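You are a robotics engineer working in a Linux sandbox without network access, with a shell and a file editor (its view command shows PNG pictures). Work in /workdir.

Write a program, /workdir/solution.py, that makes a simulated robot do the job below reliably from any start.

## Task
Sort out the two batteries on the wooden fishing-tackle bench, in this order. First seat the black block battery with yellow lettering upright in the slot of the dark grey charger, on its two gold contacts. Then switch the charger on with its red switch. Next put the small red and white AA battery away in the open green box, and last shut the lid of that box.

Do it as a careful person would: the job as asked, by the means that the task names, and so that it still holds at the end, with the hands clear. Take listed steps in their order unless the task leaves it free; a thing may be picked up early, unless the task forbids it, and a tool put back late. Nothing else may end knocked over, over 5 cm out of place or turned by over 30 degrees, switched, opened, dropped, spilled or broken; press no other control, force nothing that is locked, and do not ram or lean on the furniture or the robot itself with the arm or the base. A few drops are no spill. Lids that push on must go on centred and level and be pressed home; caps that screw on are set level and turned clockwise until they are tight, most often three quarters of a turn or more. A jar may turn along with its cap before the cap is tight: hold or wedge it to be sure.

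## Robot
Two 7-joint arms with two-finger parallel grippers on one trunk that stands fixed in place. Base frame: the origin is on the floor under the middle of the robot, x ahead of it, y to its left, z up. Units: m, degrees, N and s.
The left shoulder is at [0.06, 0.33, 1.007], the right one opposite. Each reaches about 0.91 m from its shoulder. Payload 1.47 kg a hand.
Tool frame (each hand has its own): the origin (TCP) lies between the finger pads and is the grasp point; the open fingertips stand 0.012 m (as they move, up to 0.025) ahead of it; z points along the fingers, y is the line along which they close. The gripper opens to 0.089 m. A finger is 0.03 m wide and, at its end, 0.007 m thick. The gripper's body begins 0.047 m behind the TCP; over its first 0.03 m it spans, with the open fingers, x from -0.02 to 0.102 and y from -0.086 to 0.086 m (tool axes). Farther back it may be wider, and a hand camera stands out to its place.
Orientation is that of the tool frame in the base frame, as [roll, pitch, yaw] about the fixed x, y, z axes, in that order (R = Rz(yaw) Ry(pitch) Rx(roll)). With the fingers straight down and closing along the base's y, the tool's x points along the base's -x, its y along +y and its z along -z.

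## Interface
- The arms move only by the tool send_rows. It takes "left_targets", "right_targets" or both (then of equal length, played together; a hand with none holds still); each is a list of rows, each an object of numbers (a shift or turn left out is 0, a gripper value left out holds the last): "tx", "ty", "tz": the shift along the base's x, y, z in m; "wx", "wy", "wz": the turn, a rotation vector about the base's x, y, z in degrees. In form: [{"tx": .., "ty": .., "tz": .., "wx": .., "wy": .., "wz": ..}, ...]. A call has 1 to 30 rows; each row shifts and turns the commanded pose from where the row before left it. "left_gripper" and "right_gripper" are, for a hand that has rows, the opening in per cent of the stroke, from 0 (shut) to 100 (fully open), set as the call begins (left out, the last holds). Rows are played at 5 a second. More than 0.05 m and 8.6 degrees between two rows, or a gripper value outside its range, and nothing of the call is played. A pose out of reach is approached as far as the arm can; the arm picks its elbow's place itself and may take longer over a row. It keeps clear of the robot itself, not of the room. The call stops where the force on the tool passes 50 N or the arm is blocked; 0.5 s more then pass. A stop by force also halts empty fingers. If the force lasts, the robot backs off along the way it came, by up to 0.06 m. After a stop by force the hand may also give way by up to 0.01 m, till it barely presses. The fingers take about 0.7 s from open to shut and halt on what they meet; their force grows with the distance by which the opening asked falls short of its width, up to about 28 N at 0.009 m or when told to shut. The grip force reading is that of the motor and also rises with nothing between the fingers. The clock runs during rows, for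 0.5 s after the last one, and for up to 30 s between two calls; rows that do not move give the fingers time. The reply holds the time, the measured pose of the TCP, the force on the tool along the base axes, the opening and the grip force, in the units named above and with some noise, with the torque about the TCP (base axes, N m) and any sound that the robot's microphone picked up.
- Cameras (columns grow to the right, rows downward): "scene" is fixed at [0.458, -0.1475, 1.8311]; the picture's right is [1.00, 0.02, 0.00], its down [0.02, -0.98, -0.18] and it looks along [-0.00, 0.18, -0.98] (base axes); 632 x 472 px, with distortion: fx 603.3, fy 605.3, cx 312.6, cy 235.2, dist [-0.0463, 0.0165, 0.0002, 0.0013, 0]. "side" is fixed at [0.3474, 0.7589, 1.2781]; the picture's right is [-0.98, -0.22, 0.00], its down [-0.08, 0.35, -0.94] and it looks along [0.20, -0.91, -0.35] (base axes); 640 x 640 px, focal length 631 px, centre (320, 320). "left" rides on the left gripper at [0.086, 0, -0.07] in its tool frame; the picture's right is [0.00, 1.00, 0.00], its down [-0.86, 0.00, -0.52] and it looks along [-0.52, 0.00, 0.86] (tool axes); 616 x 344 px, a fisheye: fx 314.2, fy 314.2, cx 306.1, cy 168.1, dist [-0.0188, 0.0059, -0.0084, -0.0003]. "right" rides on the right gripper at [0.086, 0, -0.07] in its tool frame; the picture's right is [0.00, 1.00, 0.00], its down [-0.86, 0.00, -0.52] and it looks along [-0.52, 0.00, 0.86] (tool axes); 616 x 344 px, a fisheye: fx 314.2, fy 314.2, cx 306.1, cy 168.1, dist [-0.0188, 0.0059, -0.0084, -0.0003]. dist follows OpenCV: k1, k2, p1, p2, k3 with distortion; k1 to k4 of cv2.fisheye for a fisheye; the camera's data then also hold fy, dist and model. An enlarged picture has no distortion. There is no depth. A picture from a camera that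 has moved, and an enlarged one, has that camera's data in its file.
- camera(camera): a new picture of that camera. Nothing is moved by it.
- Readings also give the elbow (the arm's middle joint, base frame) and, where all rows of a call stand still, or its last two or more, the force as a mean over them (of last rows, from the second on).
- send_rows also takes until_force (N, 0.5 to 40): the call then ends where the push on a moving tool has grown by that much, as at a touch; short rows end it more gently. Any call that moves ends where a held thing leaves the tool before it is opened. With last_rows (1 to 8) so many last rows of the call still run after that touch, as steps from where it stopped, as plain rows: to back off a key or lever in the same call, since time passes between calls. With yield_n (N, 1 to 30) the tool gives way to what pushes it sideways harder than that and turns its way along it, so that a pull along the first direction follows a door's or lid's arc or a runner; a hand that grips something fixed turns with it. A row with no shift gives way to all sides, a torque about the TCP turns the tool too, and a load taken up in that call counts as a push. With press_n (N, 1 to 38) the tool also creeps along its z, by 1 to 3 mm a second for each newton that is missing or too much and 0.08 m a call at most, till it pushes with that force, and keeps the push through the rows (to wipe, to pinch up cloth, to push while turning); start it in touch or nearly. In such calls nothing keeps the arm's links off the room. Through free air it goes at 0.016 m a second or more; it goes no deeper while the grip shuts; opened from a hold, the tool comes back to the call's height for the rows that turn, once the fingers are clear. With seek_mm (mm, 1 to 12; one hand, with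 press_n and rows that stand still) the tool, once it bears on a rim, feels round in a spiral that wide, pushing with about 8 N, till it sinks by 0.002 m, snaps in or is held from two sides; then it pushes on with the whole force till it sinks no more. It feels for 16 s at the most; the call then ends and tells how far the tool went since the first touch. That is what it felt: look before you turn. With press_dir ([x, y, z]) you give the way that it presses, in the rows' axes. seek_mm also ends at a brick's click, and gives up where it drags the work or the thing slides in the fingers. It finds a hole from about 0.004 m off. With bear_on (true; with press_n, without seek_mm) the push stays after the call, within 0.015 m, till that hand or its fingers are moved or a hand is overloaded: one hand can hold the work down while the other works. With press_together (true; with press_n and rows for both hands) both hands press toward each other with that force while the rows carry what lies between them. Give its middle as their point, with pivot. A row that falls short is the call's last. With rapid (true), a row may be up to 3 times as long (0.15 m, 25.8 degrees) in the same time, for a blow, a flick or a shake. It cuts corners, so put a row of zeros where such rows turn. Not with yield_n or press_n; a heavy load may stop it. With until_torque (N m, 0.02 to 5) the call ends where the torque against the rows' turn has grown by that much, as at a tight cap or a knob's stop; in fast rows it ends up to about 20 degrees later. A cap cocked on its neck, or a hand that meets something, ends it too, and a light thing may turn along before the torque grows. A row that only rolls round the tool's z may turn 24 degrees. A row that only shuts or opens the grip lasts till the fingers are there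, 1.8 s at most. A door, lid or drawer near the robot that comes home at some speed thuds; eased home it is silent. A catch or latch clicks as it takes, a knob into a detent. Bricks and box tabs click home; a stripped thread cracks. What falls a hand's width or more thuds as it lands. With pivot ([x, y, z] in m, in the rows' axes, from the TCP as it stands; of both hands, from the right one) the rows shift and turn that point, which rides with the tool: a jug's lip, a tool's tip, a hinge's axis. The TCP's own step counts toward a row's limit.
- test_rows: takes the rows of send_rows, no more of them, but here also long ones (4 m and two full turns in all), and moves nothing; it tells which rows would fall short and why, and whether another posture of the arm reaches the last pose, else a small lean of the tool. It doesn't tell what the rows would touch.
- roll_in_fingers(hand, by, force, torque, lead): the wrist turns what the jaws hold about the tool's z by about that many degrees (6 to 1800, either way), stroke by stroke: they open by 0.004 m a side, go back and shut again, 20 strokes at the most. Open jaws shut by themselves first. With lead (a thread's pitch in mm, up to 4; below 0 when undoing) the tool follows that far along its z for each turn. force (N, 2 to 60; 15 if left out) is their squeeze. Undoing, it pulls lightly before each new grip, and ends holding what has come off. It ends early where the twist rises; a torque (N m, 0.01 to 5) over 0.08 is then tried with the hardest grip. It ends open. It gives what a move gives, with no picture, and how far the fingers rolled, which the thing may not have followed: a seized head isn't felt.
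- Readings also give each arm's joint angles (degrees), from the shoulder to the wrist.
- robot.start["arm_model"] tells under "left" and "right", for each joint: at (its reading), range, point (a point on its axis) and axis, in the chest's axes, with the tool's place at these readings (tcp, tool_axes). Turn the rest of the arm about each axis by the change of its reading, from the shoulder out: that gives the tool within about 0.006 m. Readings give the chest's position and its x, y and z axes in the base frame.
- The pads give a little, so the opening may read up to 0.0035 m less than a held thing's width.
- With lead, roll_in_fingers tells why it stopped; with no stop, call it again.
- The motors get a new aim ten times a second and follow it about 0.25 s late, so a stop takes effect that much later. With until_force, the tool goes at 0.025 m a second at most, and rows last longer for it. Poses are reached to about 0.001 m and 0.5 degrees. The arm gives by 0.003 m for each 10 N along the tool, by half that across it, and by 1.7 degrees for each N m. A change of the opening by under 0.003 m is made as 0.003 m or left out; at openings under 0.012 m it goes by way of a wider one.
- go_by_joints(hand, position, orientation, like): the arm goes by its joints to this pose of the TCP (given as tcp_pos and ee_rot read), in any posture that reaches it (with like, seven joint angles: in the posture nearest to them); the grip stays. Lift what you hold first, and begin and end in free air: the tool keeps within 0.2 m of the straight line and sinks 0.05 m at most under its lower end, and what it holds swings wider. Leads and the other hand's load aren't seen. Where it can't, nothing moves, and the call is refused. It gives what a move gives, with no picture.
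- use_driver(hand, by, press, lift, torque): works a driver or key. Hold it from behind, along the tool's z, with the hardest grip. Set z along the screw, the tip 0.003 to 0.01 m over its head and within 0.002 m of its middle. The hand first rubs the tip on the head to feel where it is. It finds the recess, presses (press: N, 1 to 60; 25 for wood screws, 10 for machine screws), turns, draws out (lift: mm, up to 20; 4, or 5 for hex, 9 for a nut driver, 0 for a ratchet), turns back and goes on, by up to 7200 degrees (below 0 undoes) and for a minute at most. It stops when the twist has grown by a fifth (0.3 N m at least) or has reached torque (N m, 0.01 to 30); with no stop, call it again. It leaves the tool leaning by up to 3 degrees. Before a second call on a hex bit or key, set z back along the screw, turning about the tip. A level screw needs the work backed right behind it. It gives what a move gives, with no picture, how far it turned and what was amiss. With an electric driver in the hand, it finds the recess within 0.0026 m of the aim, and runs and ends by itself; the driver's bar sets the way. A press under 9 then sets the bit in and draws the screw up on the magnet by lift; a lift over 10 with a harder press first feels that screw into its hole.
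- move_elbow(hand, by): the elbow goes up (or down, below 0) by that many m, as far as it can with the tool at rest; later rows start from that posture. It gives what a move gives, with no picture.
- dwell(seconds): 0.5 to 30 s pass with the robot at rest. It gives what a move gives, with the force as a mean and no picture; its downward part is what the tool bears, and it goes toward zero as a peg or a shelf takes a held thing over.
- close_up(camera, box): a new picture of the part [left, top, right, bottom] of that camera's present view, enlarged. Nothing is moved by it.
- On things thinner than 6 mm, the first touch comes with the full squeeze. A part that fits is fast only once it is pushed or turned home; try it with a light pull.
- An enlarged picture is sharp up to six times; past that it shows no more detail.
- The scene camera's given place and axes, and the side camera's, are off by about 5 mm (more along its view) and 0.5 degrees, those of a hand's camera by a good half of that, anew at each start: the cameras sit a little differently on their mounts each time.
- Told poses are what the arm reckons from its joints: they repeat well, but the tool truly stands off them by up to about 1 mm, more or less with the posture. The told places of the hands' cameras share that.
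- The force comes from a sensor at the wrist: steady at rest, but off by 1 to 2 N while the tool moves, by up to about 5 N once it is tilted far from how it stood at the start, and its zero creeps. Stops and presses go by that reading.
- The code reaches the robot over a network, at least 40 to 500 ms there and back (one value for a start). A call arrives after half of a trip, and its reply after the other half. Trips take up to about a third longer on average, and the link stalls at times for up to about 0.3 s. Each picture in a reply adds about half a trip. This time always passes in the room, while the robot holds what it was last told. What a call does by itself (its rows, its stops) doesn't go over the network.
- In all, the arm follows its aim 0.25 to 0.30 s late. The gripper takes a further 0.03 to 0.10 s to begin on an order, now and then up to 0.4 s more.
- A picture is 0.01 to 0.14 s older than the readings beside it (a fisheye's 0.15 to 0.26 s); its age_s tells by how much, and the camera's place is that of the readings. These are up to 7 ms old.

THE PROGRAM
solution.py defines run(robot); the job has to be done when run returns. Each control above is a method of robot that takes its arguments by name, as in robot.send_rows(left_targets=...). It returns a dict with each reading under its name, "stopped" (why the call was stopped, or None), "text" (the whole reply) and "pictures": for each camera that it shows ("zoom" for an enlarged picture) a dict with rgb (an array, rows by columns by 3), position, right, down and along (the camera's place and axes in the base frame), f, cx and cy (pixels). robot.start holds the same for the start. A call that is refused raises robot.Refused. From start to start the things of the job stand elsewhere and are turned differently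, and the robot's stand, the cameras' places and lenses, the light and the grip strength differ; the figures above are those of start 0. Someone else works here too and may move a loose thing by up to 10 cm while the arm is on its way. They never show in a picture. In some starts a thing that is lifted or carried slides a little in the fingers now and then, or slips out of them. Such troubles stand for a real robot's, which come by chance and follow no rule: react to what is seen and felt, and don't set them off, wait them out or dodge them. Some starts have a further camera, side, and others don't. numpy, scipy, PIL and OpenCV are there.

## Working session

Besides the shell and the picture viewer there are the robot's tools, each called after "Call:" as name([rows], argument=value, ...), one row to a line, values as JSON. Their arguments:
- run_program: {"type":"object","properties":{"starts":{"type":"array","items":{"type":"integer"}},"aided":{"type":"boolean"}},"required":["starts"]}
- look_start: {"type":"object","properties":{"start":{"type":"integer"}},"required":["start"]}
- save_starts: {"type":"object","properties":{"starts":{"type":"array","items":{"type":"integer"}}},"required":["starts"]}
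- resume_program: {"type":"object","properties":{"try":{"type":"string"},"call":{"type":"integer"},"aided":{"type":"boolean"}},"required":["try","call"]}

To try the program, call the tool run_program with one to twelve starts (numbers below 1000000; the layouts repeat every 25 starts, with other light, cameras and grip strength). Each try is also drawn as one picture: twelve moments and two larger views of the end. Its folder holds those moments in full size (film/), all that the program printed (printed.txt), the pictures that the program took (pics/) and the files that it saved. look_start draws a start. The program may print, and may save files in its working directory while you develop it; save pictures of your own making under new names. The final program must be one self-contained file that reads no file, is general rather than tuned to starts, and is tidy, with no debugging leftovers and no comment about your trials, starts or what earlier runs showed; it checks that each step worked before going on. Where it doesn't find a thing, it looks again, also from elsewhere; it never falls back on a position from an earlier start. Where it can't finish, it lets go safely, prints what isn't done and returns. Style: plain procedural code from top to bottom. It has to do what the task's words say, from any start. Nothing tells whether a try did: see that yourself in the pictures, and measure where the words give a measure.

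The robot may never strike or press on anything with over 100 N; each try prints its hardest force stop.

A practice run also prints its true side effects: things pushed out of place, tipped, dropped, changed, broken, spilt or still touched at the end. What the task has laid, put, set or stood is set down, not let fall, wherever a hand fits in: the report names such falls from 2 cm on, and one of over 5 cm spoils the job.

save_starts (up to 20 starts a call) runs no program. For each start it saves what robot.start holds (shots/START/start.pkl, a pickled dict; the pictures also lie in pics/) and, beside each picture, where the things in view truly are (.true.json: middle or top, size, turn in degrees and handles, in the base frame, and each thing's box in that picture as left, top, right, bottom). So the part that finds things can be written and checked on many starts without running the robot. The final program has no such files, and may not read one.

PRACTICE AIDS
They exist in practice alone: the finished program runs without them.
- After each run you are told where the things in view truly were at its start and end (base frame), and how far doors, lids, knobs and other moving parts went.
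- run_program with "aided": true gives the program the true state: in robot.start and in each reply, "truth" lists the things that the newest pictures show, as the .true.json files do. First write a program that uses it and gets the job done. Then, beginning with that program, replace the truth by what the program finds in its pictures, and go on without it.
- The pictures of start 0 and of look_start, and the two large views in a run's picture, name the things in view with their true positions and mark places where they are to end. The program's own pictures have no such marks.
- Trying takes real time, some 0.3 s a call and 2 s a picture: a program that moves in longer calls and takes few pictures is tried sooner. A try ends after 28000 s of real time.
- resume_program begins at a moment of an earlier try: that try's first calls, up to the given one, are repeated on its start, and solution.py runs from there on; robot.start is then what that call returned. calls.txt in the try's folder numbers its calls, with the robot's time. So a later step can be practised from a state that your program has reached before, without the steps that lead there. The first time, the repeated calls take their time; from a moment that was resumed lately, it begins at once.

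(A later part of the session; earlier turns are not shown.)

View /workdir/runs/016_start10105/film.png

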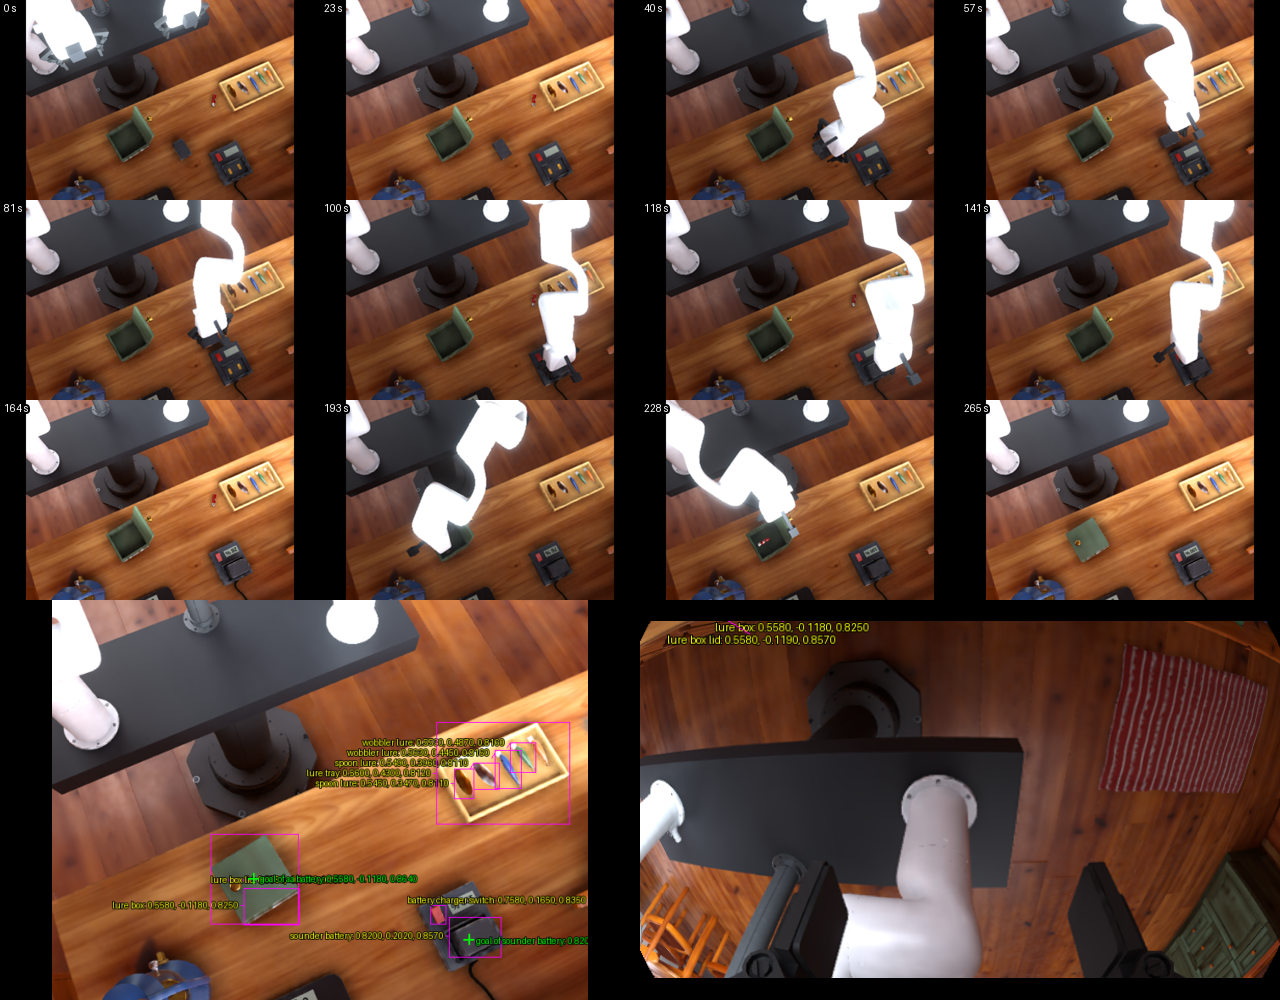

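Call:
run_program(starts=[14007,15020,16008,17021,18009,19022,20010,21023,22011,23024,24012,25013])

```text
start 14007: the program ran to its end; ended at 247 s after 106 calls; force stops 0; side effects: none; picture: runs/017_start14007/film.png
truly, at the start (base frame, m): sounder battery middle [0.566, 0.071, 0.825], turned 57.0 degrees; battery charger bay top [0.77, 0.15, 0.832], turned -90.0 degrees; battery charger switch middle [0.708, 0.115, 0.835], turned to -10.0 degrees (shut -10.0, open 10.0); aa battery middle [0.646, 0.297, 0.807], turned 64.0 degrees; lure box middle [0.488, -0.137, 0.825], turned -134.0 degrees; lure box lid middle [0.54, -0.187, 0.92], turned to 100.0 degrees (shut 0.0, open 100.0); spoon lure middle [0.495, 0.297, 0.811], turned -90.0 degrees; spoon lure middle [0.499, 0.346, 0.811], turned -77.0 degrees; lure tray middle [0.51, 0.38, 0.812], turned -90.0 degrees; wobbler lure middle [0.513, 0.395, 0.816], turned -86.0 degrees; wobbler lure middle [0.503, 0.437, 0.816], turned -79.0 degrees; oil lantern middle [0.64, -0.38, 0.977], turned -90.0 degrees
truly, at the end (base frame, m): sounder battery middle [0.771, 0.15, 0.857], turned 89.0 degrees; battery charger bay top [0.77, 0.15, 0.832], turned -90.0 degrees; battery charger switch middle [0.708, 0.115, 0.835], turned to 10.0 degrees (shut -10.0, open 10.0); aa battery middle [0.477, -0.119, 0.815], turned 151.0 degrees; lure box middle [0.489, -0.137, 0.825], turned -134.0 degrees; lure box lid middle [0.488, -0.137, 0.857], turned to -0.0 degrees (shut 0.0, open 100.0); spoon lure middle [0.499, 0.346, 0.811], turned -77.0 degrees; wobbler lure middle [0.513, 0.395, 0.816], turned -86.0 degrees; wobbler lure middle [0.503, 0.437, 0.816], turned -79.0 degrees;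 spoon lure middle [0.495, 0.297, 0.811], turned -90.0 degrees; lure tray middle [0.51, 0.38, 0.812], turned -90.0 degrees; wobbler lure middle [0.504, 0.475, 0.816], turned -85.0 degrees; oil lantern middle [0.64, -0.38, 0.977], turned -90.0 degrees; oil lantern globe middle [0.638, -0.38, 0.929], slid to -0.0 (shut 0.0, open 0.04); oil lantern wick dial middle [0.571, -0.38, 0.832], turned to 0.0 degrees (shut 0.0, open 90.0)
truly, parts that move: battery charger switch turns from -10 (shut) to 10 (open) degrees: -10 at the start, -10 to 10 on the way, 10 at the end; lure box lid turns from 0 (shut) to 100 (open) degrees: 100 at the start, -0 to 100 on the way, -0 at the end; oil lantern globe slides from 0 (shut) to 40 (open) mm: -0 at the start, -0 to -0 on the way, -0 at the end; oil lantern wick dial turns from 0 (shut) to 90 (open) degrees: 0 at the start, 0 to 0 on the way, 0 at the end; tackle bench sixth drawer slides from 0 (shut) to 394 (open) mm: 0 at the start, 0 to 0 on the way, 0 at the end; kitchen scale tare button slides from 0 (shut) to 2 (open) mm: -0 at the start, -0 to -0 on the way, -0 at the end; dynamo lamp crank turns from 0 (shut) to 360 (open) degrees: 0 at the start, 0 to 0 on the way, 0 at the end; dynamo lamp switch turns from -10 (shut) to 10 (open) degrees: -10 at the start, -10 to -10 on the way, -10 at the end
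All done.

start 15020: the program ran to its end; ended at 244 s after 104 calls; force stops 0; side effects: none; picture: runs/017_start15020/film.png
truly, at the start (base frame, m): sounder battery middle [0.521, 0.099, 0.825], turned -105.0 degrees; battery charger bay top [0.77, 0.15, 0.832], turned -90.0 degrees; battery charger switch middle [0.708, 0.115, 0.835], turned to -10.0 degrees (shut -10.0, open 10.0); aa battery middle [0.634, 0.304, 0.807], turned -58.0 degrees; lure box middle [0.48, -0.173, 0.825], turned -58.0 degrees; lure box lid middle [0.541, -0.135, 0.92], turned to 100.0 degrees (shut 0.0, open 100.0); spoon lure middle [0.495, 0.297, 0.811], turned -90.0 degrees; spoon lure middle [0.499, 0.346, 0.811], turned -77.0 degrees; oil lantern middle [0.64, -0.38, 0.977], turned -90.0 degrees; wobbler lure middle [0.513, 0.395, 0.816], turned -86.0 degrees; lure tray middle [0.51, 0.38, 0.812], turned -90.0 degrees; oil lantern globe middle [0.638, -0.38, 0.929], slid to -0.0 (shut 0.0, open 0.04); oil lantern wick dial middle [0.571, -0.38, 0.832], turned to 0.0 degrees (shut 0.0, open 90.0); wobbler lure middle [0.503, 0.437, 0.816], turned -79.0 degrees
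truly, at the end (base frame, m): sounder battery middle [0.77, 0.151, 0.857], turned -90.0 degrees; battery charger bay top [0.77, 0.15, 0.832], turned -90.0 degrees; battery charger switch middle [0.708, 0.115, 0.835], turned to 10.0 degrees (shut -10.0, open 10.0); aa battery middle [0.462, -0.185, 0.815], turned -147.0 degrees; lure box middle [0.481, -0.173, 0.825], turned -58.0 degrees; lure box lid middle [0.48, -0.173, 0.857], turned to -0.0 degrees (shut 0.0, open 100.0); spoon lure middle [0.499, 0.346, 0.811], turned -77.0 degrees; wobbler lure middle [0.513, 0.395, 0.816], turned -86.0 degrees; wobbler lure middle [0.503, 0.437, 0.816], turned -79.0 degrees; spoon lure middle [0.495, 0.297, 0.811], turned -90.0 degrees; lure tray middle [0.51, 0.38, 0.812], turned -90.0 degrees; wobbler lure middle [0.504, 0.475, 0.816], turned -85.0 degrees; oil lantern middle [0.64, -0.38, 0.977], turned -90.0 degrees; oil lantern globe middle [0.638, -0.38, 0.929], slid to -0.0 (shut 0.0, open 0.04); oil lantern wick dial middle [0.571, -0.38, 0.832], turned to 0.0 degrees (shut 0.0, open 90.0)
truly, parts that move: battery charger switch turns from -10 (shut) to 10 (open) degrees: -10 at the start, -10 to 10 on the way, 10 at the end; lure box lid turns from 0 (shut) to 100 (open) degrees: 100 at the start, -0 to 100 on the way, -0 at the end; oil lantern globe slides from 0 (shut) to 40 (open) mm: -0 at the start, -0 to -0 on the way, -0 at the end; oil lantern wick dial turns from 0 (shut) to 90 (open) degrees: 0 at the start, 0 to 0 on the way, 0 at the end; tackle bench sixth drawer slides from 0 (shut) to 394 (open) mm: 0 at the start, 0 to 0 on the way, 0 at the end; kitchen scale tare button slides from 0 (shut) to 2 (open) mm: -0 at the start, -0 to -0 on the way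, -0 at the end; dynamo lamp crank turns from 0 (shut) to 360 (open) degrees: 0 at the start, 0 to 0 on the way, 0 at the end; dynamo lamp switch turns from -10 (shut) to 10 (open) degrees: -10 at the start, -10 to -10 on the way, -10 at the end
All done.

start 16008: the program ran to its end; ended at 253 s after 109 calls; force stops 0; side effects: none; picture: runs/017_start16008/film.png
truly, at the start (base frame, m): sounder battery middle [0.514, -0.109, 0.825], turned -141.0 degrees; battery charger bay top [0.77, 0.15, 0.832], turned -90.0 degrees; battery charger switch middle [0.708, 0.115, 0.835], turned to -10.0 degrees (shut -10.0, open 10.0); aa battery middle [0.405, 0.182, 0.807], turned 57.0 degrees; lure box middle [0.639, -0.046, 0.825], turned -3.0 degrees; lure box lid middle [0.642, 0.026, 0.92], turned to 100.0 degrees (shut 0.0, open 100.0); spoon lure middle [0.495, 0.297, 0.811], turned -90.0 degrees; spoon lure middle [0.499, 0.346, 0.811], turned -77.0 degrees; wobbler lure middle [0.513, 0.395, 0.816], turned -86.0 degrees; lure tray middle [0.51, 0.38, 0.812], turned -90.0 degrees; wobbler lure middle [0.503, 0.437, 0.816], turned -79.0 degrees; wobbler lure middle [0.504, 0.475, 0.816], turned -85.0 degrees; oil lantern middle [0.64, -0.38, 0.977], turned -90.0 degrees
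truly, at the end (base frame, m): sounder battery middle [0.771, 0.149, 0.857], turned 90.0 degrees; battery charger bay top [0.77, 0.15, 0.832], turned -90.0 degrees; battery charger switch middle [0.708, 0.115, 0.835], turned to 10.0 degrees (shut -10.0, open 10.0); aa battery middle [0.641, -0.063, 0.815], turned -94.0 degrees; lure box middle [0.639, -0.045, 0.825], turned -3.0 degrees; lure box lid middle [0.639, -0.046, 0.857], turned to -0.0 degrees (shut 0.0, open 100.0); wobbler lure middle [0.489, 0.453, 0.816], turned -69.0 degrees; wobbler lure middle [0.506, 0.413, 0.816], turned -76.0 degrees; spoon lure middle [0.501, 0.362, 0.811], turned -67.0 degrees; wobbler lure middle [0.484, 0.49, 0.816], turned -75.0 degrees; spoon lure middle [0.505, 0.313, 0.811], turned -80.0 degrees; lure tray middle [0.506, 0.398, 0.812], turned -80.0 degrees; oil lantern middle [0.64, -0.38, 0.977], turned -90.0 degrees; oil lantern globe middle [0.638, -0.38, 0.929], slid to -0.0 (shut 0.0, open 0.04); oil lantern wick dial middle [0.571, -0.38, 0.832], turned to 0.0 degrees (shut 0.0, open 90.0)
truly, parts that move: battery charger switch turns from -10 (shut) to 10 (open) degrees: -10 at the start, -10 to 10 on the way, 10 at the end; lure box lid turns from 0 (shut) to 100 (open) degrees: 100 at the start, -0 to 100 on the way, -0 at the end; oil lantern globe slides from 0 (shut) to 40 (open) mm: -0 at the start, -0 to -0 on the way, -0 at the end; oil lantern wick dial turns from 0 (shut) to 90 (open) degrees: 0 at the start, 0 to 0 on the way, 0 at the end; kitchen scale tare button slides from 0 (shut) to 2 (open) mm: -0 at the start, -0 to -0 on the way, -0 at the end; tackle bench seventh drawer slides from 0 (shut) to 394 (open) mm: 0 at the start, 0 to 0 on the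 way, 0 at the end; tackle bench sixth drawer slides from 0 (shut) to 394 (open) mm: 0 at the start, 0 to 0 on the way, 0 at the end; tackle bench eighth drawer slides from 0 (shut) to 394 (open) mm: 0 at the start, 0 to 0 on the way, 0 at the end
All done.

start 17021: the program ran to its end; ended at 240 s after 109 calls; force stops 0; side effects: none; picture: runs/017_start17021/film.png
truly, at the start (base frame, m): sounder battery middle [0.543, 0.006, 0.825], turned 6.0 degrees; battery charger bay top [0.77, 0.15, 0.832], turned -90.0 degrees; battery charger switch middle [0.708, 0.115, 0.835], turned to -10.0 degrees (shut -10.0, open 10.0); aa battery middle [0.626, 0.174, 0.807], turned 24.0 degrees; lure box middle [0.484, -0.206, 0.825], turned -69.0 degrees; lure box lid middle [0.551, -0.18, 0.92], turned to 100.0 degrees (shut 0.0, open 100.0); spoon lure middle [0.495, 0.297, 0.811], turned -90.0 degrees; spoon lure middle [0.499, 0.346, 0.811], turned -77.0 degrees; lure tray middle [0.51, 0.38, 0.812], turned -90.0 degrees; wobbler lure middle [0.513, 0.395, 0.816], turned -86.0 degrees; wobbler lure middle [0.503, 0.437, 0.816], turned -79.0 degrees; oil lantern middle [0.64, -0.38, 0.977], turned -90.0 degrees; oil lantern globe middle [0.638, -0.38, 0.929], slid to -0.0 (shut 0.0, open 0.04); wobbler lure middle [0.504, 0.475, 0.816], turned -85.0 degrees; oil lantern wick dial middle [0.571, -0.38, 0.832], turned to 0.0 degrees (shut 0.0, open 90.0)
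truly, at the end (base frame, m): sounder battery middle [0.77, 0.15, 0.857], turned 90.0 degrees; battery charger bay top [0.77, 0.15, 0.832], turned -90.0 degrees; battery charger switch middle [0.708, 0.115, 0.835], turned to 10.0 degrees (shut -10.0, open 10.0); aa battery middle [0.462, -0.208, 0.815], turned -159.0 degrees; lure box middle [0.485, -0.205, 0.825], turned -69.0 degrees; lure box lid middle [0.484, -0.206, 0.857], turned to -0.0 degrees (shut 0.0, open 100.0); spoon lure middle [0.499, 0.346, 0.811], turned -77.0 degrees; wobbler lure middle [0.513, 0.395, 0.816], turned -86.0 degrees; wobbler lure middle [0.503, 0.437, 0.816], turned -79.0 degrees; spoon lure middle [0.495, 0.297, 0.811], turned -90.0 degrees; lure tray middle [0.51, 0.38, 0.812], turned -90.0 degrees; wobbler lure middle [0.504, 0.475, 0.816], turned -85.0 degrees; oil lantern middle [0.64, -0.38, 0.977], turned -90.0 degrees; oil lantern globe middle [0.638, -0.38, 0.929], slid to -0.0 (shut 0.0, open 0.04); oil lantern wick dial middle [0.571, -0.38, 0.832], turned to 0.0 degrees (shut 0.0, open 90.0)
truly, parts that move: battery charger switch turns from -10 (shut) to 10 (open) degrees: -10 at the start, -10 to 10 on the way, 10 at the end; lure box lid turns from 0 (shut) to 100 (open) degrees: 100 at the start, -0 to 100 on the way, -0 at the end; oil lantern globe slides from 0 (shut) to 40 (open) mm: -0 at the start, -0 to -0 on the way, -0 at the end; oil lantern wick dial turns from 0 (shut) to 90 (open) degrees: 0 at the start, 0 to 0 on the way, 0 at the end; tackle bench sixth drawer slides from 0 (shut) to 394 (open) mm: 0 at the start, 0 to 0 on the way, 0 at the end; kitchen scale tare button slides from 0 (shut) to 2 (open) mm: -0 at the start, -0 to -0 on the way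, -0 at the end; tackle bench seventh drawer slides from 0 (shut) to 394 (open) mm: 0 at the start, 0 to 0 on the way, 0 at the end; dynamo lamp crank turns from 0 (shut) to 360 (open) degrees: 0 at the start, 0 to 0 on the way, 0 at the end
All done.

start 18009: the program ran to its end; ended at 271 s after 105 calls; force stops 0; side effects: none; picture: runs/017_start18009/film.png
truly, at the start (base frame, m): sounder battery middle [0.606, 0.148, 0.825], turned 23.0 degrees; battery charger bay top [0.77, 0.15, 0.832], turned -90.0 degrees; battery charger switch middle [0.708, 0.115, 0.835], turned to -10.0 degrees (shut -10.0, open 10.0); aa battery middle [0.461, 0.19, 0.807], turned -165.0 degrees; lure box middle [0.487, -0.094, 0.825], turned 7.0 degrees; lure box lid middle [0.478, -0.023, 0.92], turned to 100.0 degrees (shut 0.0, open 100.0); spoon lure middle [0.495, 0.297, 0.811], turned -90.0 degrees; spoon lure middle [0.499, 0.346, 0.811], turned -77.0 degrees; wobbler lure middle [0.513, 0.395, 0.816], turned -86.0 degrees; lure tray middle [0.51, 0.38, 0.812], turned -90.0 degrees; oil lantern middle [0.64, -0.38, 0.977], turned -90.0 degrees; wobbler lure middle [0.503, 0.437, 0.816], turned -79.0 degrees; oil lantern globe middle [0.638, -0.38, 0.929], slid to -0.0 (shut 0.0, open 0.04); wobbler lure middle [0.504, 0.475, 0.816], turned -85.0 degrees; oil lantern wick dial middle [0.571, -0.38, 0.832], turned to 0.0 degrees (shut 0.0, open 90.0)
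truly, at the end (base frame, m): sounder battery middle [0.77, 0.151, 0.857], turned 89.0 degrees; battery charger bay top [0.77, 0.15, 0.832], turned -90.0 degrees; battery charger switch middle [0.708, 0.115, 0.835], turned to 10.0 degrees (shut -10.0, open 10.0); aa battery middle [0.491, -0.111, 0.815], turned 96.0 degrees; lure box middle [0.487, -0.094, 0.825], turned 7.0 degrees; lure box lid middle [0.487, -0.095, 0.857], turned to -0.0 degrees (shut 0.0, open 100.0); spoon lure middle [0.499, 0.346, 0.811], turned -77.0 degrees; wobbler lure middle [0.513, 0.395, 0.816], turned -86.0 degrees; wobbler lure middle [0.503, 0.437, 0.816], turned -79.0 degrees; spoon lure middle [0.495, 0.297, 0.811], turned -90.0 degrees; lure tray middle [0.51, 0.38, 0.812], turned -90.0 degrees; wobbler lure middle [0.504, 0.475, 0.816], turned -85.0 degrees; oil lantern middle [0.64, -0.38, 0.977], turned -90.0 degrees; oil lantern globe middle [0.638, -0.38, 0.929], slid to -0.0 (shut 0.0, open 0.04); oil lantern wick dial middle [0.571, -0.38, 0.832], turned to 0.0 degrees (shut 0.0, open 90.0)
truly, parts that move: battery charger switch turns from -10 (shut) to 10 (open) degrees: -10 at the start, -10 to 10 on the way, 10 at the end; lure box lid turns from 0 (shut) to 100 (open) degrees: 100 at the start, -0 to 100 on the way, -0 at the end; oil lantern globe slides from 0 (shut) to 40 (open) mm: -0 at the start, -0 to -0 on the way, -0 at the end; oil lantern wick dial turns from 0 (shut) to 90 (open) degrees: 0 at the start, 0 to 0 on the way, 0 at the end; tackle bench sixth drawer slides from 0 (shut) to 394 (open) mm: 0 at the start, 0 to 0 on the way, 0 at the end; dynamo lamp crank turns from 0 (shut) to 360 (open) degrees: 0 at the start, 0 to 0 on the way, 0 at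 the end; dynamo lamp switch turns from -10 (shut) to 10 (open) degrees: -10 at the start, -10 to -10 on the way, -10 at the end; kitchen scale tare button slides from 0 (shut) to 2 (open) mm: -0 at the start, -0 to -0 on the way, -0 at the end
All done.

start 19022: the program ran to its end; ended at 238 s after 104 calls; force stops 0; side effects: none; picture: runs/017_start19022/film.png
truly, at the start (base frame, m): sounder battery middle [0.573, -0.043, 0.825], turned 79.0 degrees; battery charger bay top [0.77, 0.15, 0.832], turned -90.0 degrees; battery charger switch middle [0.708, 0.115, 0.835], turned to -10.0 degrees (shut -10.0, open 10.0); aa battery middle [0.554, 0.108, 0.807], turned 69.0 degrees; lure box middle [0.512, -0.194, 0.825], turned 86.0 degrees; lure box lid middle [0.441, -0.188, 0.92], turned to 100.0 degrees (shut 0.0, open 100.0); oil lantern middle [0.64, -0.38, 0.977], turned -90.0 degrees; oil lantern globe middle [0.638, -0.38, 0.929], slid to -0.0 (shut 0.0, open 0.04); spoon lure middle [0.495, 0.297, 0.811], turned -90.0 degrees
truly, at the end (base frame, m): sounder battery middle [0.772, 0.151, 0.857], turned 90.0 degrees; battery charger bay top [0.77, 0.15, 0.832], turned -90.0 degrees; battery charger switch middle [0.708, 0.115, 0.835], turned to 10.0 degrees (shut -10.0, open 10.0); aa battery middle [0.531, -0.202, 0.815], turned -4.0 degrees; lure box middle [0.512, -0.194, 0.825], turned 86.0 degrees; lure box lid middle [0.513, -0.194, 0.857], turned to -0.0 degrees (shut 0.0, open 100.0); spoon lure middle [0.499, 0.346, 0.811], turned -77.0 degrees; wobbler lure middle [0.513, 0.395, 0.816], turned -86.0 degrees; wobbler lure middle [0.503, 0.437, 0.816], turned -79.0 degrees; spoon lure middle [0.495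, 0.297, 0.811], turned -90.0 degrees; lure tray middle [0.51, 0.38, 0.812], turned -90.0 degrees; wobbler lure middle [0.504, 0.475, 0.816], turned -85.0 degrees; oil lantern middle [0.64, -0.38, 0.977], turned -90.0 degrees; oil lantern globe middle [0.638, -0.38, 0.929], slid to -0.0 (shut 0.0, open 0.04); oil lantern wick dial middle [0.571, -0.38, 0.832], turned to 0.0 degrees (shut 0.0, open 90.0)
truly, parts that move: battery charger switch turns from -10 (shut) to 10 (open) degrees: -10 at the start, -10 to 10 on the way, 10 at the end; lure box lid turns from 0 (shut) to 100 (open) degrees: 100 at the start, -0 to 100 on the way, -0 at the end; oil lantern globe slides from 0 (shut) to 40 (open) mm: -0 at the start, -0 to -0 on the way, -0 at the end; oil lantern wick dial turns from 0 (shut) to 90 (open) degrees: 0 at the start, 0 to 0 on the way, 0 at the end; kitchen scale tare button slides from 0 (shut) to 2 (open) mm: -0 at the start, -0 to -0 on the way, -0 at the end; dynamo lamp crank turns from 0 (shut) to 360 (open) degrees: 0 at the start, 0 to 0 on the way, 0 at the end; dynamo lamp switch turns from -10 (shut) to 10 (open) degrees: -10 at the start, -10 to -10 on the way, -10 at the end
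All done.

start 20010: the program ran to its end; ended at 252 s after 111 calls; force stops 0; side effects: none; picture: runs/017_start20010/film.png
truly, at the start (base frame, m): sounder battery middle [0.592, 0.002, 0.825], turned -119.0 degrees; battery charger bay top [0.77, 0.15, 0.832], turned -90.0 degrees; battery charger switch middle [0.708, 0.115, 0.835], turned to -10.0 degrees (shut -10.0, open 10.0); aa battery middle [0.58, 0.181, 0.807], turned -152.0 degrees; lure box middle [0.572, -0.216, 0.825], turned -7.0 degrees; lure box lid middle [0.581, -0.145, 0.92], turned to 100.0 degrees (shut 0.0, open 100.0); oil lantern middle [0.64, -0.38, 0.977], turned -90.0 degrees; oil lantern globe middle [0.638, -0.38, 0.929], slid to -0.0 (shut 0.0, open 0.04); spoon lure middle [0.495, 0.297, 0.811], turned -90.0 degrees; oil lantern wick dial middle [0.571, -0.38, 0.832], turned to 0.0 degrees (shut 0.0, open 90.0); spoon lure middle [0.499, 0.346, 0.811], turned -77.0 degrees
truly, at the end (base frame, m): sounder battery middle [0.769, 0.149, 0.857], turned -90.0 degrees; battery charger bay top [0.77, 0.15, 0.832], turned -90.0 degrees; battery charger switch middle [0.708, 0.115, 0.835], turned to 10.0 degrees (shut -10.0, open 10.0); aa battery middle [0.564, -0.214, 0.815], turned -146.0 degrees; lure box middle [0.572, -0.215, 0.825], turned -7.0 degrees; lure box lid middle [0.572, -0.217, 0.857], turned to -0.0 degrees (shut 0.0, open 100.0); spoon lure middle [0.499, 0.346, 0.811], turned -77.0 degrees; wobbler lure middle [0.513, 0.395, 0.816], turned -86.0 degrees; wobbler lure middle [0.503, 0.437, 0.816], turned -79.0 degrees; spoon lure middle [0.495, 0.297, 0.811], turned -90.0 degrees; lure tray middle [0.51, 0.38, 0.812], turned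 -90.0 degrees; wobbler lure middle [0.504, 0.475, 0.816], turned -85.0 degrees; oil lantern middle [0.64, -0.38, 0.977], turned -90.0 degrees; oil lantern globe middle [0.638, -0.38, 0.929], slid to -0.0 (shut 0.0, open 0.04); oil lantern wick dial middle [0.571, -0.38, 0.832], turned to 0.0 degrees (shut 0.0, open 90.0)
truly, parts that move: battery charger switch turns from -10 (shut) to 10 (open) degrees: -10 at the start, -10 to 10 on the way, 10 at the end; lure box lid turns from 0 (shut) to 100 (open) degrees: 100 at the start, -0 to 100 on the way, -0 at the end; oil lantern globe slides from 0 (shut) to 40 (open) mm: -0 at the start, -0 to -0 on the way, -0 at the end; oil lantern wick dial turns from 0 (shut) to 90 (open) degrees: 0 at the start, 0 to 0 on the way, 0 at the end; tackle bench sixth drawer slides from 0 (shut) to 394 (open) mm: 0 at the start, 0 to 0 on the way, 0 at the end; kitchen scale tare button slides from 0 (shut) to 2 (open) mm: -0 at the start, -0 to -0 on the way, -0 at the end; tackle bench seventh drawer slides from 0 (shut) to 394 (open) mm: 0 at the start, 0 to 0 on the way, 0 at the end; dynamo lamp crank turns from 0 (shut) to 360 (open) degrees: 0 at the start, 0 to 0 on the way, 0 at the end
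All done.

start 21023: the program ran to its end; ended at 284 s after 126 calls; force stops 0; side effects: none; picture: runs/017_start21023/film.png
truly, at the start (base frame, m): sounder battery middle [0.486, -0.089, 0.825], turned -9.0 degrees; battery charger bay top [0.77, 0.15, 0.832], turned -90.0 degrees; battery charger switch middle [0.708, 0.115, 0.835], turned to -10.0 degrees (shut -10.0, open 10.0); aa battery middle [0.628, 0.167, 0.807], turned 72.0 degrees; lure box middle [0.497, -0.211, 0.825], turned -9.0 degrees; lure box lid middle [0.508, -0.14, 0.92], turned to 100.0 degrees (shut 0.0, open 100.0); oil lantern middle [0.64, -0.38, 0.977], turned -90.0 degrees; oil lantern globe middle [0.638, -0.38, 0.929], slid to -0.0 (shut 0.0, open 0.04); oil lantern wick dial middle [0.571, -0.38, 0.832], turned to 0.0 degrees (shut 0.0, open 90.0); spoon lure middle [0.495, 0.297, 0.811], turned -90.0 degrees
truly, at the end (base frame, m): sounder battery middle [0.769, 0.148, 0.857], turned 90.0 degrees; battery charger bay top [0.77, 0.15, 0.832], turned -90.0 degrees; battery charger switch middle [0.708, 0.115, 0.835], turned to 10.0 degrees (shut -10.0, open 10.0); aa battery middle [0.503, -0.229, 0.815], turned 81.0 degrees; lure box middle [0.497, -0.21, 0.825], turned -10.0 degrees; lure box lid middle [0.497, -0.211, 0.857], turned to -0.0 degrees (shut 0.0, open 100.0); spoon lure middle [0.499, 0.346, 0.811], turned -77.0 degrees; wobbler lure middle [0.513, 0.395, 0.816], turned -86.0 degrees; wobbler lure middle [0.503, 0.437, 0.816], turned -79.0 degrees; spoon lure middle [0.495, 0.297, 0.811], turned -90.0 degrees; lure tray middle [0.51, 0.38, 0.812], turned -90.0 degrees; wobbler lure middle [0.504, 0.475, 0.816], turned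 -85.0 degrees; oil lantern middle [0.64, -0.38, 0.977], turned -90.0 degrees; oil lantern globe middle [0.638, -0.38, 0.929], slid to -0.0 (shut 0.0, open 0.04); oil lantern wick dial middle [0.571, -0.38, 0.832], turned to 0.0 degrees (shut 0.0, open 90.0)
truly, parts that move: battery charger switch turns from -10 (shut) to 10 (open) degrees: -10 at the start, -10 to 10 on the way, 10 at the end; lure box lid turns from 0 (shut) to 100 (open) degrees: 100 at the start, -0 to 100 on the way, -0 at the end; oil lantern globe slides from 0 (shut) to 40 (open) mm: -0 at the start, -0 to -0 on the way, -0 at the end; oil lantern wick dial turns from 0 (shut) to 90 (open) degrees: 0 at the start, 0 to 0 on the way, 0 at the end; tackle bench sixth drawer slides from 0 (shut) to 394 (open) mm: 0 at the start, 0 to 0 on the way, 0 at the end; kitchen scale tare button slides from 0 (shut) to 2 (open) mm: -0 at the start, -0 to -0 on the way, -0 at the end; tackle bench seventh drawer slides from 0 (shut) to 394 (open) mm: 0 at the start, 0 to 0 on the way, 0 at the end; dynamo lamp crank turns from 0 (shut) to 360 (open) degrees: 0 at the start, 0 to 0 on the way, 0 at the end
All done.

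start 22011: the program ran to its end; ended at 276 s after 105 calls; force stops 0; side effects: none; picture: runs/017_start22011/film.png
truly, at the start (base frame, m): sounder battery middle [0.484, -0.142, 0.825], turned 168.0 degrees; battery charger bay top [0.77, 0.15, 0.832], turned -90.0 degrees; battery charger switch middle [0.708, 0.115, 0.835], turned to -10.0 degrees (shut -10.0, open 10.0); aa battery middle [0.544, 0.108, 0.807], turned 161.0 degrees; lure box middle [0.603, -0.046, 0.825], turned 175.0 degrees; lure box lid middle [0.597, -0.117, 0.92], turned to 100.0 degrees (shut 0.0, open 100.0); oil lantern middle [0.64, -0.38, 0.977], turned -90.0 degrees; spoon lure middle [0.495, 0.297, 0.811], turned -90.0 degrees; oil lantern globe middle [0.638, -0.38, 0.929], slid to -0.0 (shut 0.0, open 0.04)
truly, at the end (base frame, m): sounder battery middle [0.77, 0.151, 0.857], turned 90.0 degrees; battery charger bay top [0.77, 0.15, 0.832], turned -90.0 degrees; battery charger switch middle [0.708, 0.115, 0.835], turned to 10.0 degrees (shut -10.0, open 10.0); aa battery middle [0.6, -0.03, 0.815], turned -94.0 degrees; lure box middle [0.603, -0.046, 0.825], turned 176.0 degrees; lure box lid middle [0.603, -0.045, 0.857], turned to -0.0 degrees (shut 0.0, open 100.0); spoon lure middle [0.499, 0.346, 0.811], turned -77.0 degrees; wobbler lure middle [0.513, 0.395, 0.816], turned -86.0 degrees; wobbler lure middle [0.503, 0.437, 0.816], turned -79.0 degrees; spoon lure middle [0.495, 0.297, 0.811], turned -90.0 degrees; lure tray middle [0.51, 0.38, 0.812], turned -90.0 degrees; wobbler lure middle [0.504, 0.475, 0.816], turned -85.0 degrees; oil lantern middle [0.64, -0.38, 0.977], turned -90.0 degrees; oil lantern globe middle [0.638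, -0.38, 0.929], slid to -0.0 (shut 0.0, open 0.04); oil lantern wick dial middle [0.571, -0.38, 0.832], turned to 0.0 degrees (shut 0.0, open 90.0)
truly, parts that move: battery charger switch turns from -10 (shut) to 10 (open) degrees: -10 at the start, -10 to 10 on the way, 10 at the end; lure box lid turns from 0 (shut) to 100 (open) degrees: 100 at the start, -0 to 100 on the way, -0 at the end; oil lantern globe slides from 0 (shut) to 40 (open) mm: -0 at the start, -0 to -0 on the way, -0 at the end; oil lantern wick dial turns from 0 (shut) to 90 (open) degrees: 0 at the start, 0 to 0 on the way, 0 at the end; kitchen scale tare button slides from 0 (shut) to 2 (open) mm: -0 at the start, -0 to -0 on the way, -0 at the end; dynamo lamp crank turns from 0 (shut) to 360 (open) degrees: 0 at the start, 0 to 0 on the way, 0 at the end; dynamo lamp switch turns from -10 (shut) to 10 (open) degrees: -10 at the start, -10 to -10 on the way, -10 at the end
All done.

start 23024: the program ran to its end; ended at 157 s after 97 calls; force stops 0; side effects: none; picture: runs/017_start23024/film.png
truly, at the start (base frame, m): sounder battery middle [0.737, 0.018, 0.825], turned 107.0 degrees; battery charger bay top [0.77, 0.15, 0.832], turned -90.0 degrees; battery charger switch middle [0.708, 0.115, 0.835], turned to -10.0 degrees (shut -10.0, open 10.0); aa battery middle [0.421, 0.115, 0.807], turned -165.0 degrees; lure box middle [0.6, -0.129, 0.825], turned 23.0 degrees; lure box lid middle [0.572, -0.063, 0.92], turned to 100.0 degrees (shut 0.0, open 100.0); spoon lure middle [0.495, 0.297, 0.811], turned -90.0 degrees; spoon lure middle [0.499, 0.346, 0.811], turned -77.0 degrees; lure tray middle [0.51, 0.38, 0.812], turned -90.0 degrees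; wobbler lure middle [0.513, 0.395, 0.816], turned -86.0 degrees; wobbler lure middle [0.503, 0.437, 0.816], turned -79.0 degrees; oil lantern middle [0.64, -0.38, 0.977], turned -90.0 degrees; oil lantern globe middle [0.638, -0.38, 0.929], slid to -0.0 (shut 0.0, open 0.04)
truly, at the end (base frame, m): sounder battery middle [0.565, 0.11, 0.825], turned 90.0 degrees; battery charger bay top [0.77, 0.15, 0.832], turned -90.0 degrees; battery charger switch middle [0.708, 0.115, 0.835], turned to -10.0 degrees (shut -10.0, open 10.0); aa battery middle [0.421, 0.115, 0.807], turned -165.0 degrees; lure box middle [0.6, -0.129, 0.825], turned 23.0 degrees; lure box lid middle [0.572, -0.063, 0.92], turned to 100.0 degrees (shut 0.0, open 100.0); spoon lure middle [0.499, 0.346, 0.811], turned -77.0 degrees; wobbler lure middle [0.513, 0.395, 0.816], turned -86.0 degrees; wobbler lure middle [0.503, 0.437, 0.816], turned -79.0 degrees; spoon lure middle [0.495, 0.297, 0.811], turned -90.0 degrees; lure tray middle [0.51, 0.38, 0.812], turned -90.0 degrees; wobbler lure middle [0.504, 0.475, 0.816], turned -85.0 degrees; oil lantern middle [0.64, -0.38, 0.977], turned -90.0 degrees; oil lantern globe middle [0.638, -0.38, 0.929], slid to -0.0 (shut 0.0, open 0.04); oil lantern wick dial middle [0.571, -0.38, 0.832], turned to 0.0 degrees (shut 0.0, open 90.0)
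truly, parts that move: battery charger switch turns from -10 (shut) to 10 (open) degrees: -10 at the start, -10 to -10 on the way, -10 at the end; lure box lid turns from 0 (shut) to 100 (open) degrees: 100 at the start, 100 to 100 on the way, 100 at the end; oil lantern globe slides from 0 (shut) to 40 (open) mm: -0 at the start, -0 to -0 on the way, -0 at the end; oil lantern wick dial turns from 0 (shut) to 90 (open) degrees: 0 at the start, 0 to 0 on the way, 0 at the end; kitchen scale tare button slides from 0 (shut) to 2 (open) mm: -0 at the start, -0 to -0 on the way, -0 at the end; dynamo lamp crank turns from 0 (shut) to 360 (open) degrees: 0 at the start, 0 to 0 on the way, 0 at the end; dynamo lamp switch turns from -10 (shut) to 10 (open) degrees: -10 at the start, -10 to -10 on the way, -10 at the end
Setback while trying to seat the block battery in the charger: the block keeps landing on the slot's rim
Setback while trying to seat the block battery in the charger: something is in the way of the block
Setback while trying to seat the block battery in the charger: something is in the way of the block
Setback while trying to seat the block battery in the charger: something is in the way of the block
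Setback while trying to seat the block battery in the charger: something is in the way of the block
Setback while trying to seat the block battery in the charger: something is in the way of the block
Setback while trying to seat the block battery in the charger: something is in the way of the block
Setback while trying to seat the block battery in the charger: something is in the way of the block
Setback while trying to seat the block battery in the charger: something is in the way of the block
Setback while trying to seat the block battery in the charger: something is in the way of the block
Not done: seat the block battery in the charger; switch the charger on; put the AA battery in the box; shut the lid of the box

start 24012: the program ran to its end; ended at 224 s after 106 calls; force stops 0; side effects: none; picture: runs/017_start24012/film.png
truly, at the start (base frame, m): sounder battery middle [0.738, -0.04, 0.825], turned -145.0 degrees; battery charger bay top [0.77, 0.1, 0.832], turned -90.0 degrees; battery charger switch middle [0.708, 0.065, 0.835], turned to -10.0 degrees (shut -10.0, open 10.0); aa battery middle [0.668, 0.252, 0.807], turned 166.0 degrees; lure box middle [0.552, -0.17, 0.825], turned 102.0 degrees; lure box lid middle [0.482, -0.185, 0.92], turned to 100.0 degrees (shut 0.0, open 100.0); spoon lure middle [0.495, 0.247, 0.811], turned -90.0 degrees; spoon lure middle [0.499, 0.296, 0.811], turned -77.0 degrees; oil lantern middle [0.64, -0.43, 0.977], turned -90.0 degrees; wobbler lure middle [0.513, 0.345, 0.816], turned -86.0 degrees; lure tray middle [0.51, 0.33, 0.812], turned -90.0 degrees; oil lantern globe middle [0.638, -0.43, 0.929], slid to -0.0 (shut 0.0, open 0.04); wobbler lure middle [0.503, 0.387, 0.816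], turned -79.0 degrees
truly, at the end (base frame, m): sounder battery middle [0.772, 0.099, 0.857], turned -90.0 degrees; battery charger bay top [0.77, 0.1, 0.832], turned -90.0 degrees; battery charger switch middle [0.708, 0.065, 0.835], turned to 10.0 degrees (shut -10.0, open 10.0); aa battery middle [0.551, -0.171, 0.815], turned -119.0 degrees; lure box middle [0.551, -0.17, 0.825], turned 103.0 degrees; lure box lid middle [0.552, -0.17, 0.857], turned to -0.0 degrees (shut 0.0, open 100.0); wobbler lure middle [0.503, 0.387, 0.816], turned -79.0 degrees; wobbler lure middle [0.513, 0.345, 0.816], turned -86.0 degrees; wobbler lure middle [0.504, 0.425, 0.816], turned -85.0 degrees; spoon lure middle [0.499, 0.296, 0.811], turned -77.0 degrees; lure tray middle [0.51, 0.33, 0.812], turned -90.0 degrees; spoon lure middle [0.495, 0.247, 0.811], turned -90.0 degrees; oil lantern middle [0.64, -0.43, 0.977], turned -90.0 degrees; oil lantern globe middle [0.638, -0.43, 0.929], slid to -0.0 (shut 0.0, open 0.04); oil lantern wick dial middle [0.571, -0.43, 0.832], turned to 0.0 degrees (shut 0.0, open 90.0)
truly, parts that move: battery charger switch turns from -10 (shut) to 10 (open) degrees: -10 at the start, -10 to 10 on the way, 10 at the end; lure box lid turns from 0 (shut) to 100 (open) degrees: 100 at the start, -0 to 100 on the way, -0 at the end; oil lantern globe slides from 0 (shut) to 40 (open) mm: -0 at the start, -0 to -0 on the way, -0 at the end; oil lantern wick dial turns from 0 (shut) to 90 (open) degrees: 0 at the start, 0 to 0 on the way, 0 at the end; kitchen scale tare button slides from 0 (shut) to 2 (open) mm: -0 at the start, -0 to -0 on the way, -0 at the end; tackle bench sixth drawer slides from 0 (shut) to 394 (open) mm: 0 at the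 start, 0 to 0 on the way, 0 at the end; dynamo lamp crank turns from 0 (shut) to 360 (open) degrees: 0 at the start, 0 to 0 on the way, 0 at the end; tackle bench seventh drawer slides from 0 (shut) to 394 (open) mm: 0 at the start, 0 to 0 on the way, 0 at the end
All done.

start 25013: the program ran to its end; ended at 273 s after 107 calls; force stops 0; side effects: none; picture: runs/017_start25013/film.png
truly, at the start (base frame, m): sounder battery middle [0.532, 0.058, 0.825], turned -85.0 degrees; battery charger bay top [0.77, 0.15, 0.832], turned -90.0 degrees; battery charger switch middle [0.708, 0.115, 0.835], turned to -10.0 degrees (shut -10.0, open 10.0); aa battery middle [0.647, 0.334, 0.807], turned 16.0 degrees; lure box middle [0.454, -0.187, 0.825], turned -20.0 degrees; lure box lid middle [0.478, -0.119, 0.92], turned to 100.0 degrees (shut 0.0, open 100.0); spoon lure middle [0.495, 0.297, 0.811], turned -90.0 degrees; spoon lure middle [0.499, 0.346, 0.811], turned -77.0 degrees; oil lantern middle [0.64, -0.38, 0.977], turned -90.0 degrees; lure tray middle [0.51, 0.38, 0.812], turned -90.0 degrees; wobbler lure middle [0.513, 0.395, 0.816], turned -86.0 degrees; oil lantern globe middle [0.638, -0.38, 0.929], slid to -0.0 (shut 0.0, open 0.04)
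truly, at the end (base frame, m): sounder battery middle [0.77, 0.15, 0.857], turned -90.0 degrees; battery charger bay top [0.77, 0.15, 0.832], turned -90.0 degrees; battery charger switch middle [0.708, 0.115, 0.835], turned to 10.0 degrees (shut -10.0, open 10.0); aa battery middle [0.446, -0.201, 0.815], turned -110.0 degrees; lure box middle [0.454, -0.187, 0.825], turned -20.0 degrees; lure box lid middle [0.454, -0.188, 0.857], turned to -0.0 degrees (shut 0.0, open 100.0); spoon lure middle [0.499, 0.346, 0.811], turned -77.0 degrees; wobbler lure middle [0.513, 0.395, 0.816], turned -86.0 degrees; wobbler lure middle [0.503, 0.437, 0.816], turned -79.0 degrees; spoon lure middle [0.495, 0.297, 0.811], turned -90.0 degrees; lure tray middle [0.51, 0.38, 0.812], turned -90.0 degrees; wobbler lure middle [0.504, 0.475, 0.816], turned -85.0 degrees; oil lantern middle [0.64, -0.38, 0.977], turned -90.0 degrees; oil lantern globe middle [0.638, -0.38, 0.929], slid to -0.0 (shut 0.0, open 0.04); oil lantern wick dial middle [0.571, -0.38, 0.832], turned to 0.0 degrees (shut 0.0, open 90.0)
truly, parts that move: battery charger switch turns from -10 (shut) to 10 (open) degrees: -10 at the start, -10 to 10 on the way, 10 at the end; lure box lid turns from 0 (shut) to 100 (open) degrees: 100 at the start, -0 to 100 on the way, -0 at the end; oil lantern globe slides from 0 (shut) to 40 (open) mm: -0 at the start, -0 to -0 on the way, -0 at the end; oil lantern wick dial turns from 0 (shut) to 90 (open) degrees: 0 at the start, 0 to 0 on the way, 0 at the end; tackle bench sixth drawer slides from 0 (shut) to 394 (open) mm: 0 at the start, 0 to 0 on the way, 0 at the end; kitchen scale tare button slides from 0 (shut) to 2 (open) mm: -0 at the start, -0 to -0 on the way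, -0 at the end; dynamo lamp crank turns from 0 (shut) to 360 (open) degrees: 0 at the start, 0 to 0 on the way, 0 at the end; dynamo lamp switch turns from -10 (shut) to 10 (open) degrees: -10 at the start, -10 to -10 on the way, -10 at the end
All done.
```

View /workdir/runs/017_start23024/film.png

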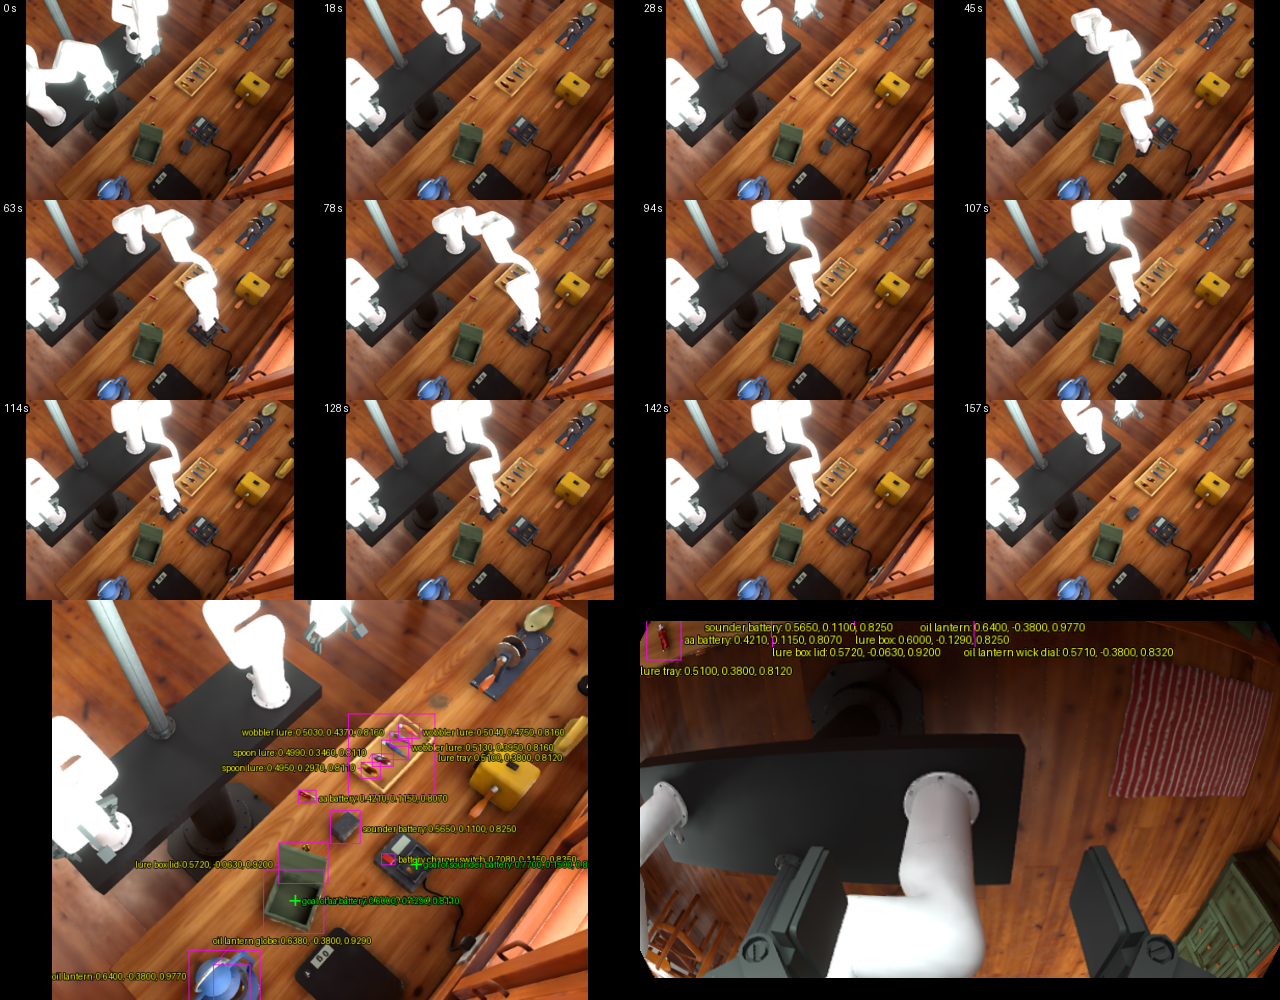

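```bash
cd /workdir && cat runs/017_start23024/calls.txt | cut -c1-260 | head -120; ls runs/017_start23024/pics | head -100
```

```text
1 6.3 s send_rows
2 12.6 s send_rows
3 15.3 s send_rows
4 15.4 s camera
5 18.1 s send_rows
6 20.8 s send_rows
7 20.9 s camera
8 23.7 s send_rows
9 24.0 s camera
10 26.9 s close_up
11 27.4 s close_up
12 28.1 s camera
13 31.2 s close_up
14 31.6 s close_up
15 33.7 s send_rows
16 38.7 s send_rows
17 38.9 s close_up
18 42.1 s send_rows
19 42.2 s close_up
20 45.2 s send_rows
21 45.4 s close_up
22 47.4 s send_rows
23 49.6 s send_rows
24 49.8 s camera
25 53.6 s send_rows
26 53.8 s close_up
27 57.2 s send_rows
28 58.5 s send_rows
29 60.5 s send_rows
30 62.0 s send_rows
31 63.2 s send_rows
32 64.4 s send_rows
33 65.6 s send_rows
34 66.9 s send_rows
35 68.9 s send_rows
36 70.3 s send_rows
37 71.6 s send_rows
38 72.8 s send_rows
39 74.0 s send_rows
40 75.3 s send_rows
41 76.5 s send_rows
42 77.7 s send_rows
43 77.9 s camera
44 80.0 s send_rows
45 81.6 s send_rows
46 85.2 s send_rows
47 86.8 s send_rows
48 87.0 s camera
49 89.0 s send_rows
50 90.7 s send_rows
51 92.0 s send_rows
52 93.6 s send_rows
53 93.8 s camera
54 95.9 s send_rows
55 97.5 s send_rows
56 98.8 s send_rows
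57 100.4 s send_rows
58 100.5 s camera
59 102.6 s send_rows
60 104.2 s send_rows
61 105.5 s send_rows
62 107.2 s send_rows
63 107.4 s camera
64 109.5 s send_rows
65 111.1 s send_rows
66 112.4 s send_rows
67 114.1 s send_rows
68 114.2 s camera
69 116.3 s send_rows
70 117.9 s send_rows
71 119.2 s send_rows
72 120.9 s send_rows
73 121.0 s camera
74 123.1 s send_rows
75 124.7 s send_rows
76 126.1 s send_rows
77 127.7 s send_rows
78 127.8 s camera
79 129.9 s send_rows
80 131.6 s send_rows
81 132.9 s send_rows
82 134.5 s send_rows
83 134.6 s camera
84 136.7 s send_rows
85 138.3 s send_rows
86 139.7 s send_rows
87 141.4 s send_rows
88 141.5 s camera
89 143.6 s send_rows
90 145.2 s send_rows
91 146.5 s send_rows
92 148.2 s send_rows
93 149.3 s send_rows
94 151.1 s send_rows
95 153.2 s send_rows
96 153.3 s camera
97 157.3 s send_rows
000_left.json
000_left.png
000_right.json
000_right.png
000_scene.json
000_scene.png
000_side.json
000_side.png
006_left.json
006_left.png
010_right.json
010_right.png
013_scene.json
013_scene.png
014_zoom.json
014_zoom.png
015_zoom.json
015_zoom.png
016_scene.json
016_scene.png
017_zoom.json
017_zoom.png
018_zoom.json
018_zoom.png
023_zoom.json
023_zoom.png
025_zoom.json
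025_zoom.png
028_zoom.json
028_zoom.png
031_scene.json
031_scene.png
033_zoom.json
033_zoom.png
054_scene.json
054_scene.png
060_scene.json
060_scene.png
066_scene.json
066_scene.png
072_scene.json
072_scene.png
078_scene.json
078_scene.png
084_scene.json
084_scene.png
090_scene.json
090_scene.png
096_scene.json
096_scene.png
101_scene.json
101_scene.png
106_scene.json
106_scene.png
115_scene.json
115_scene.png
```

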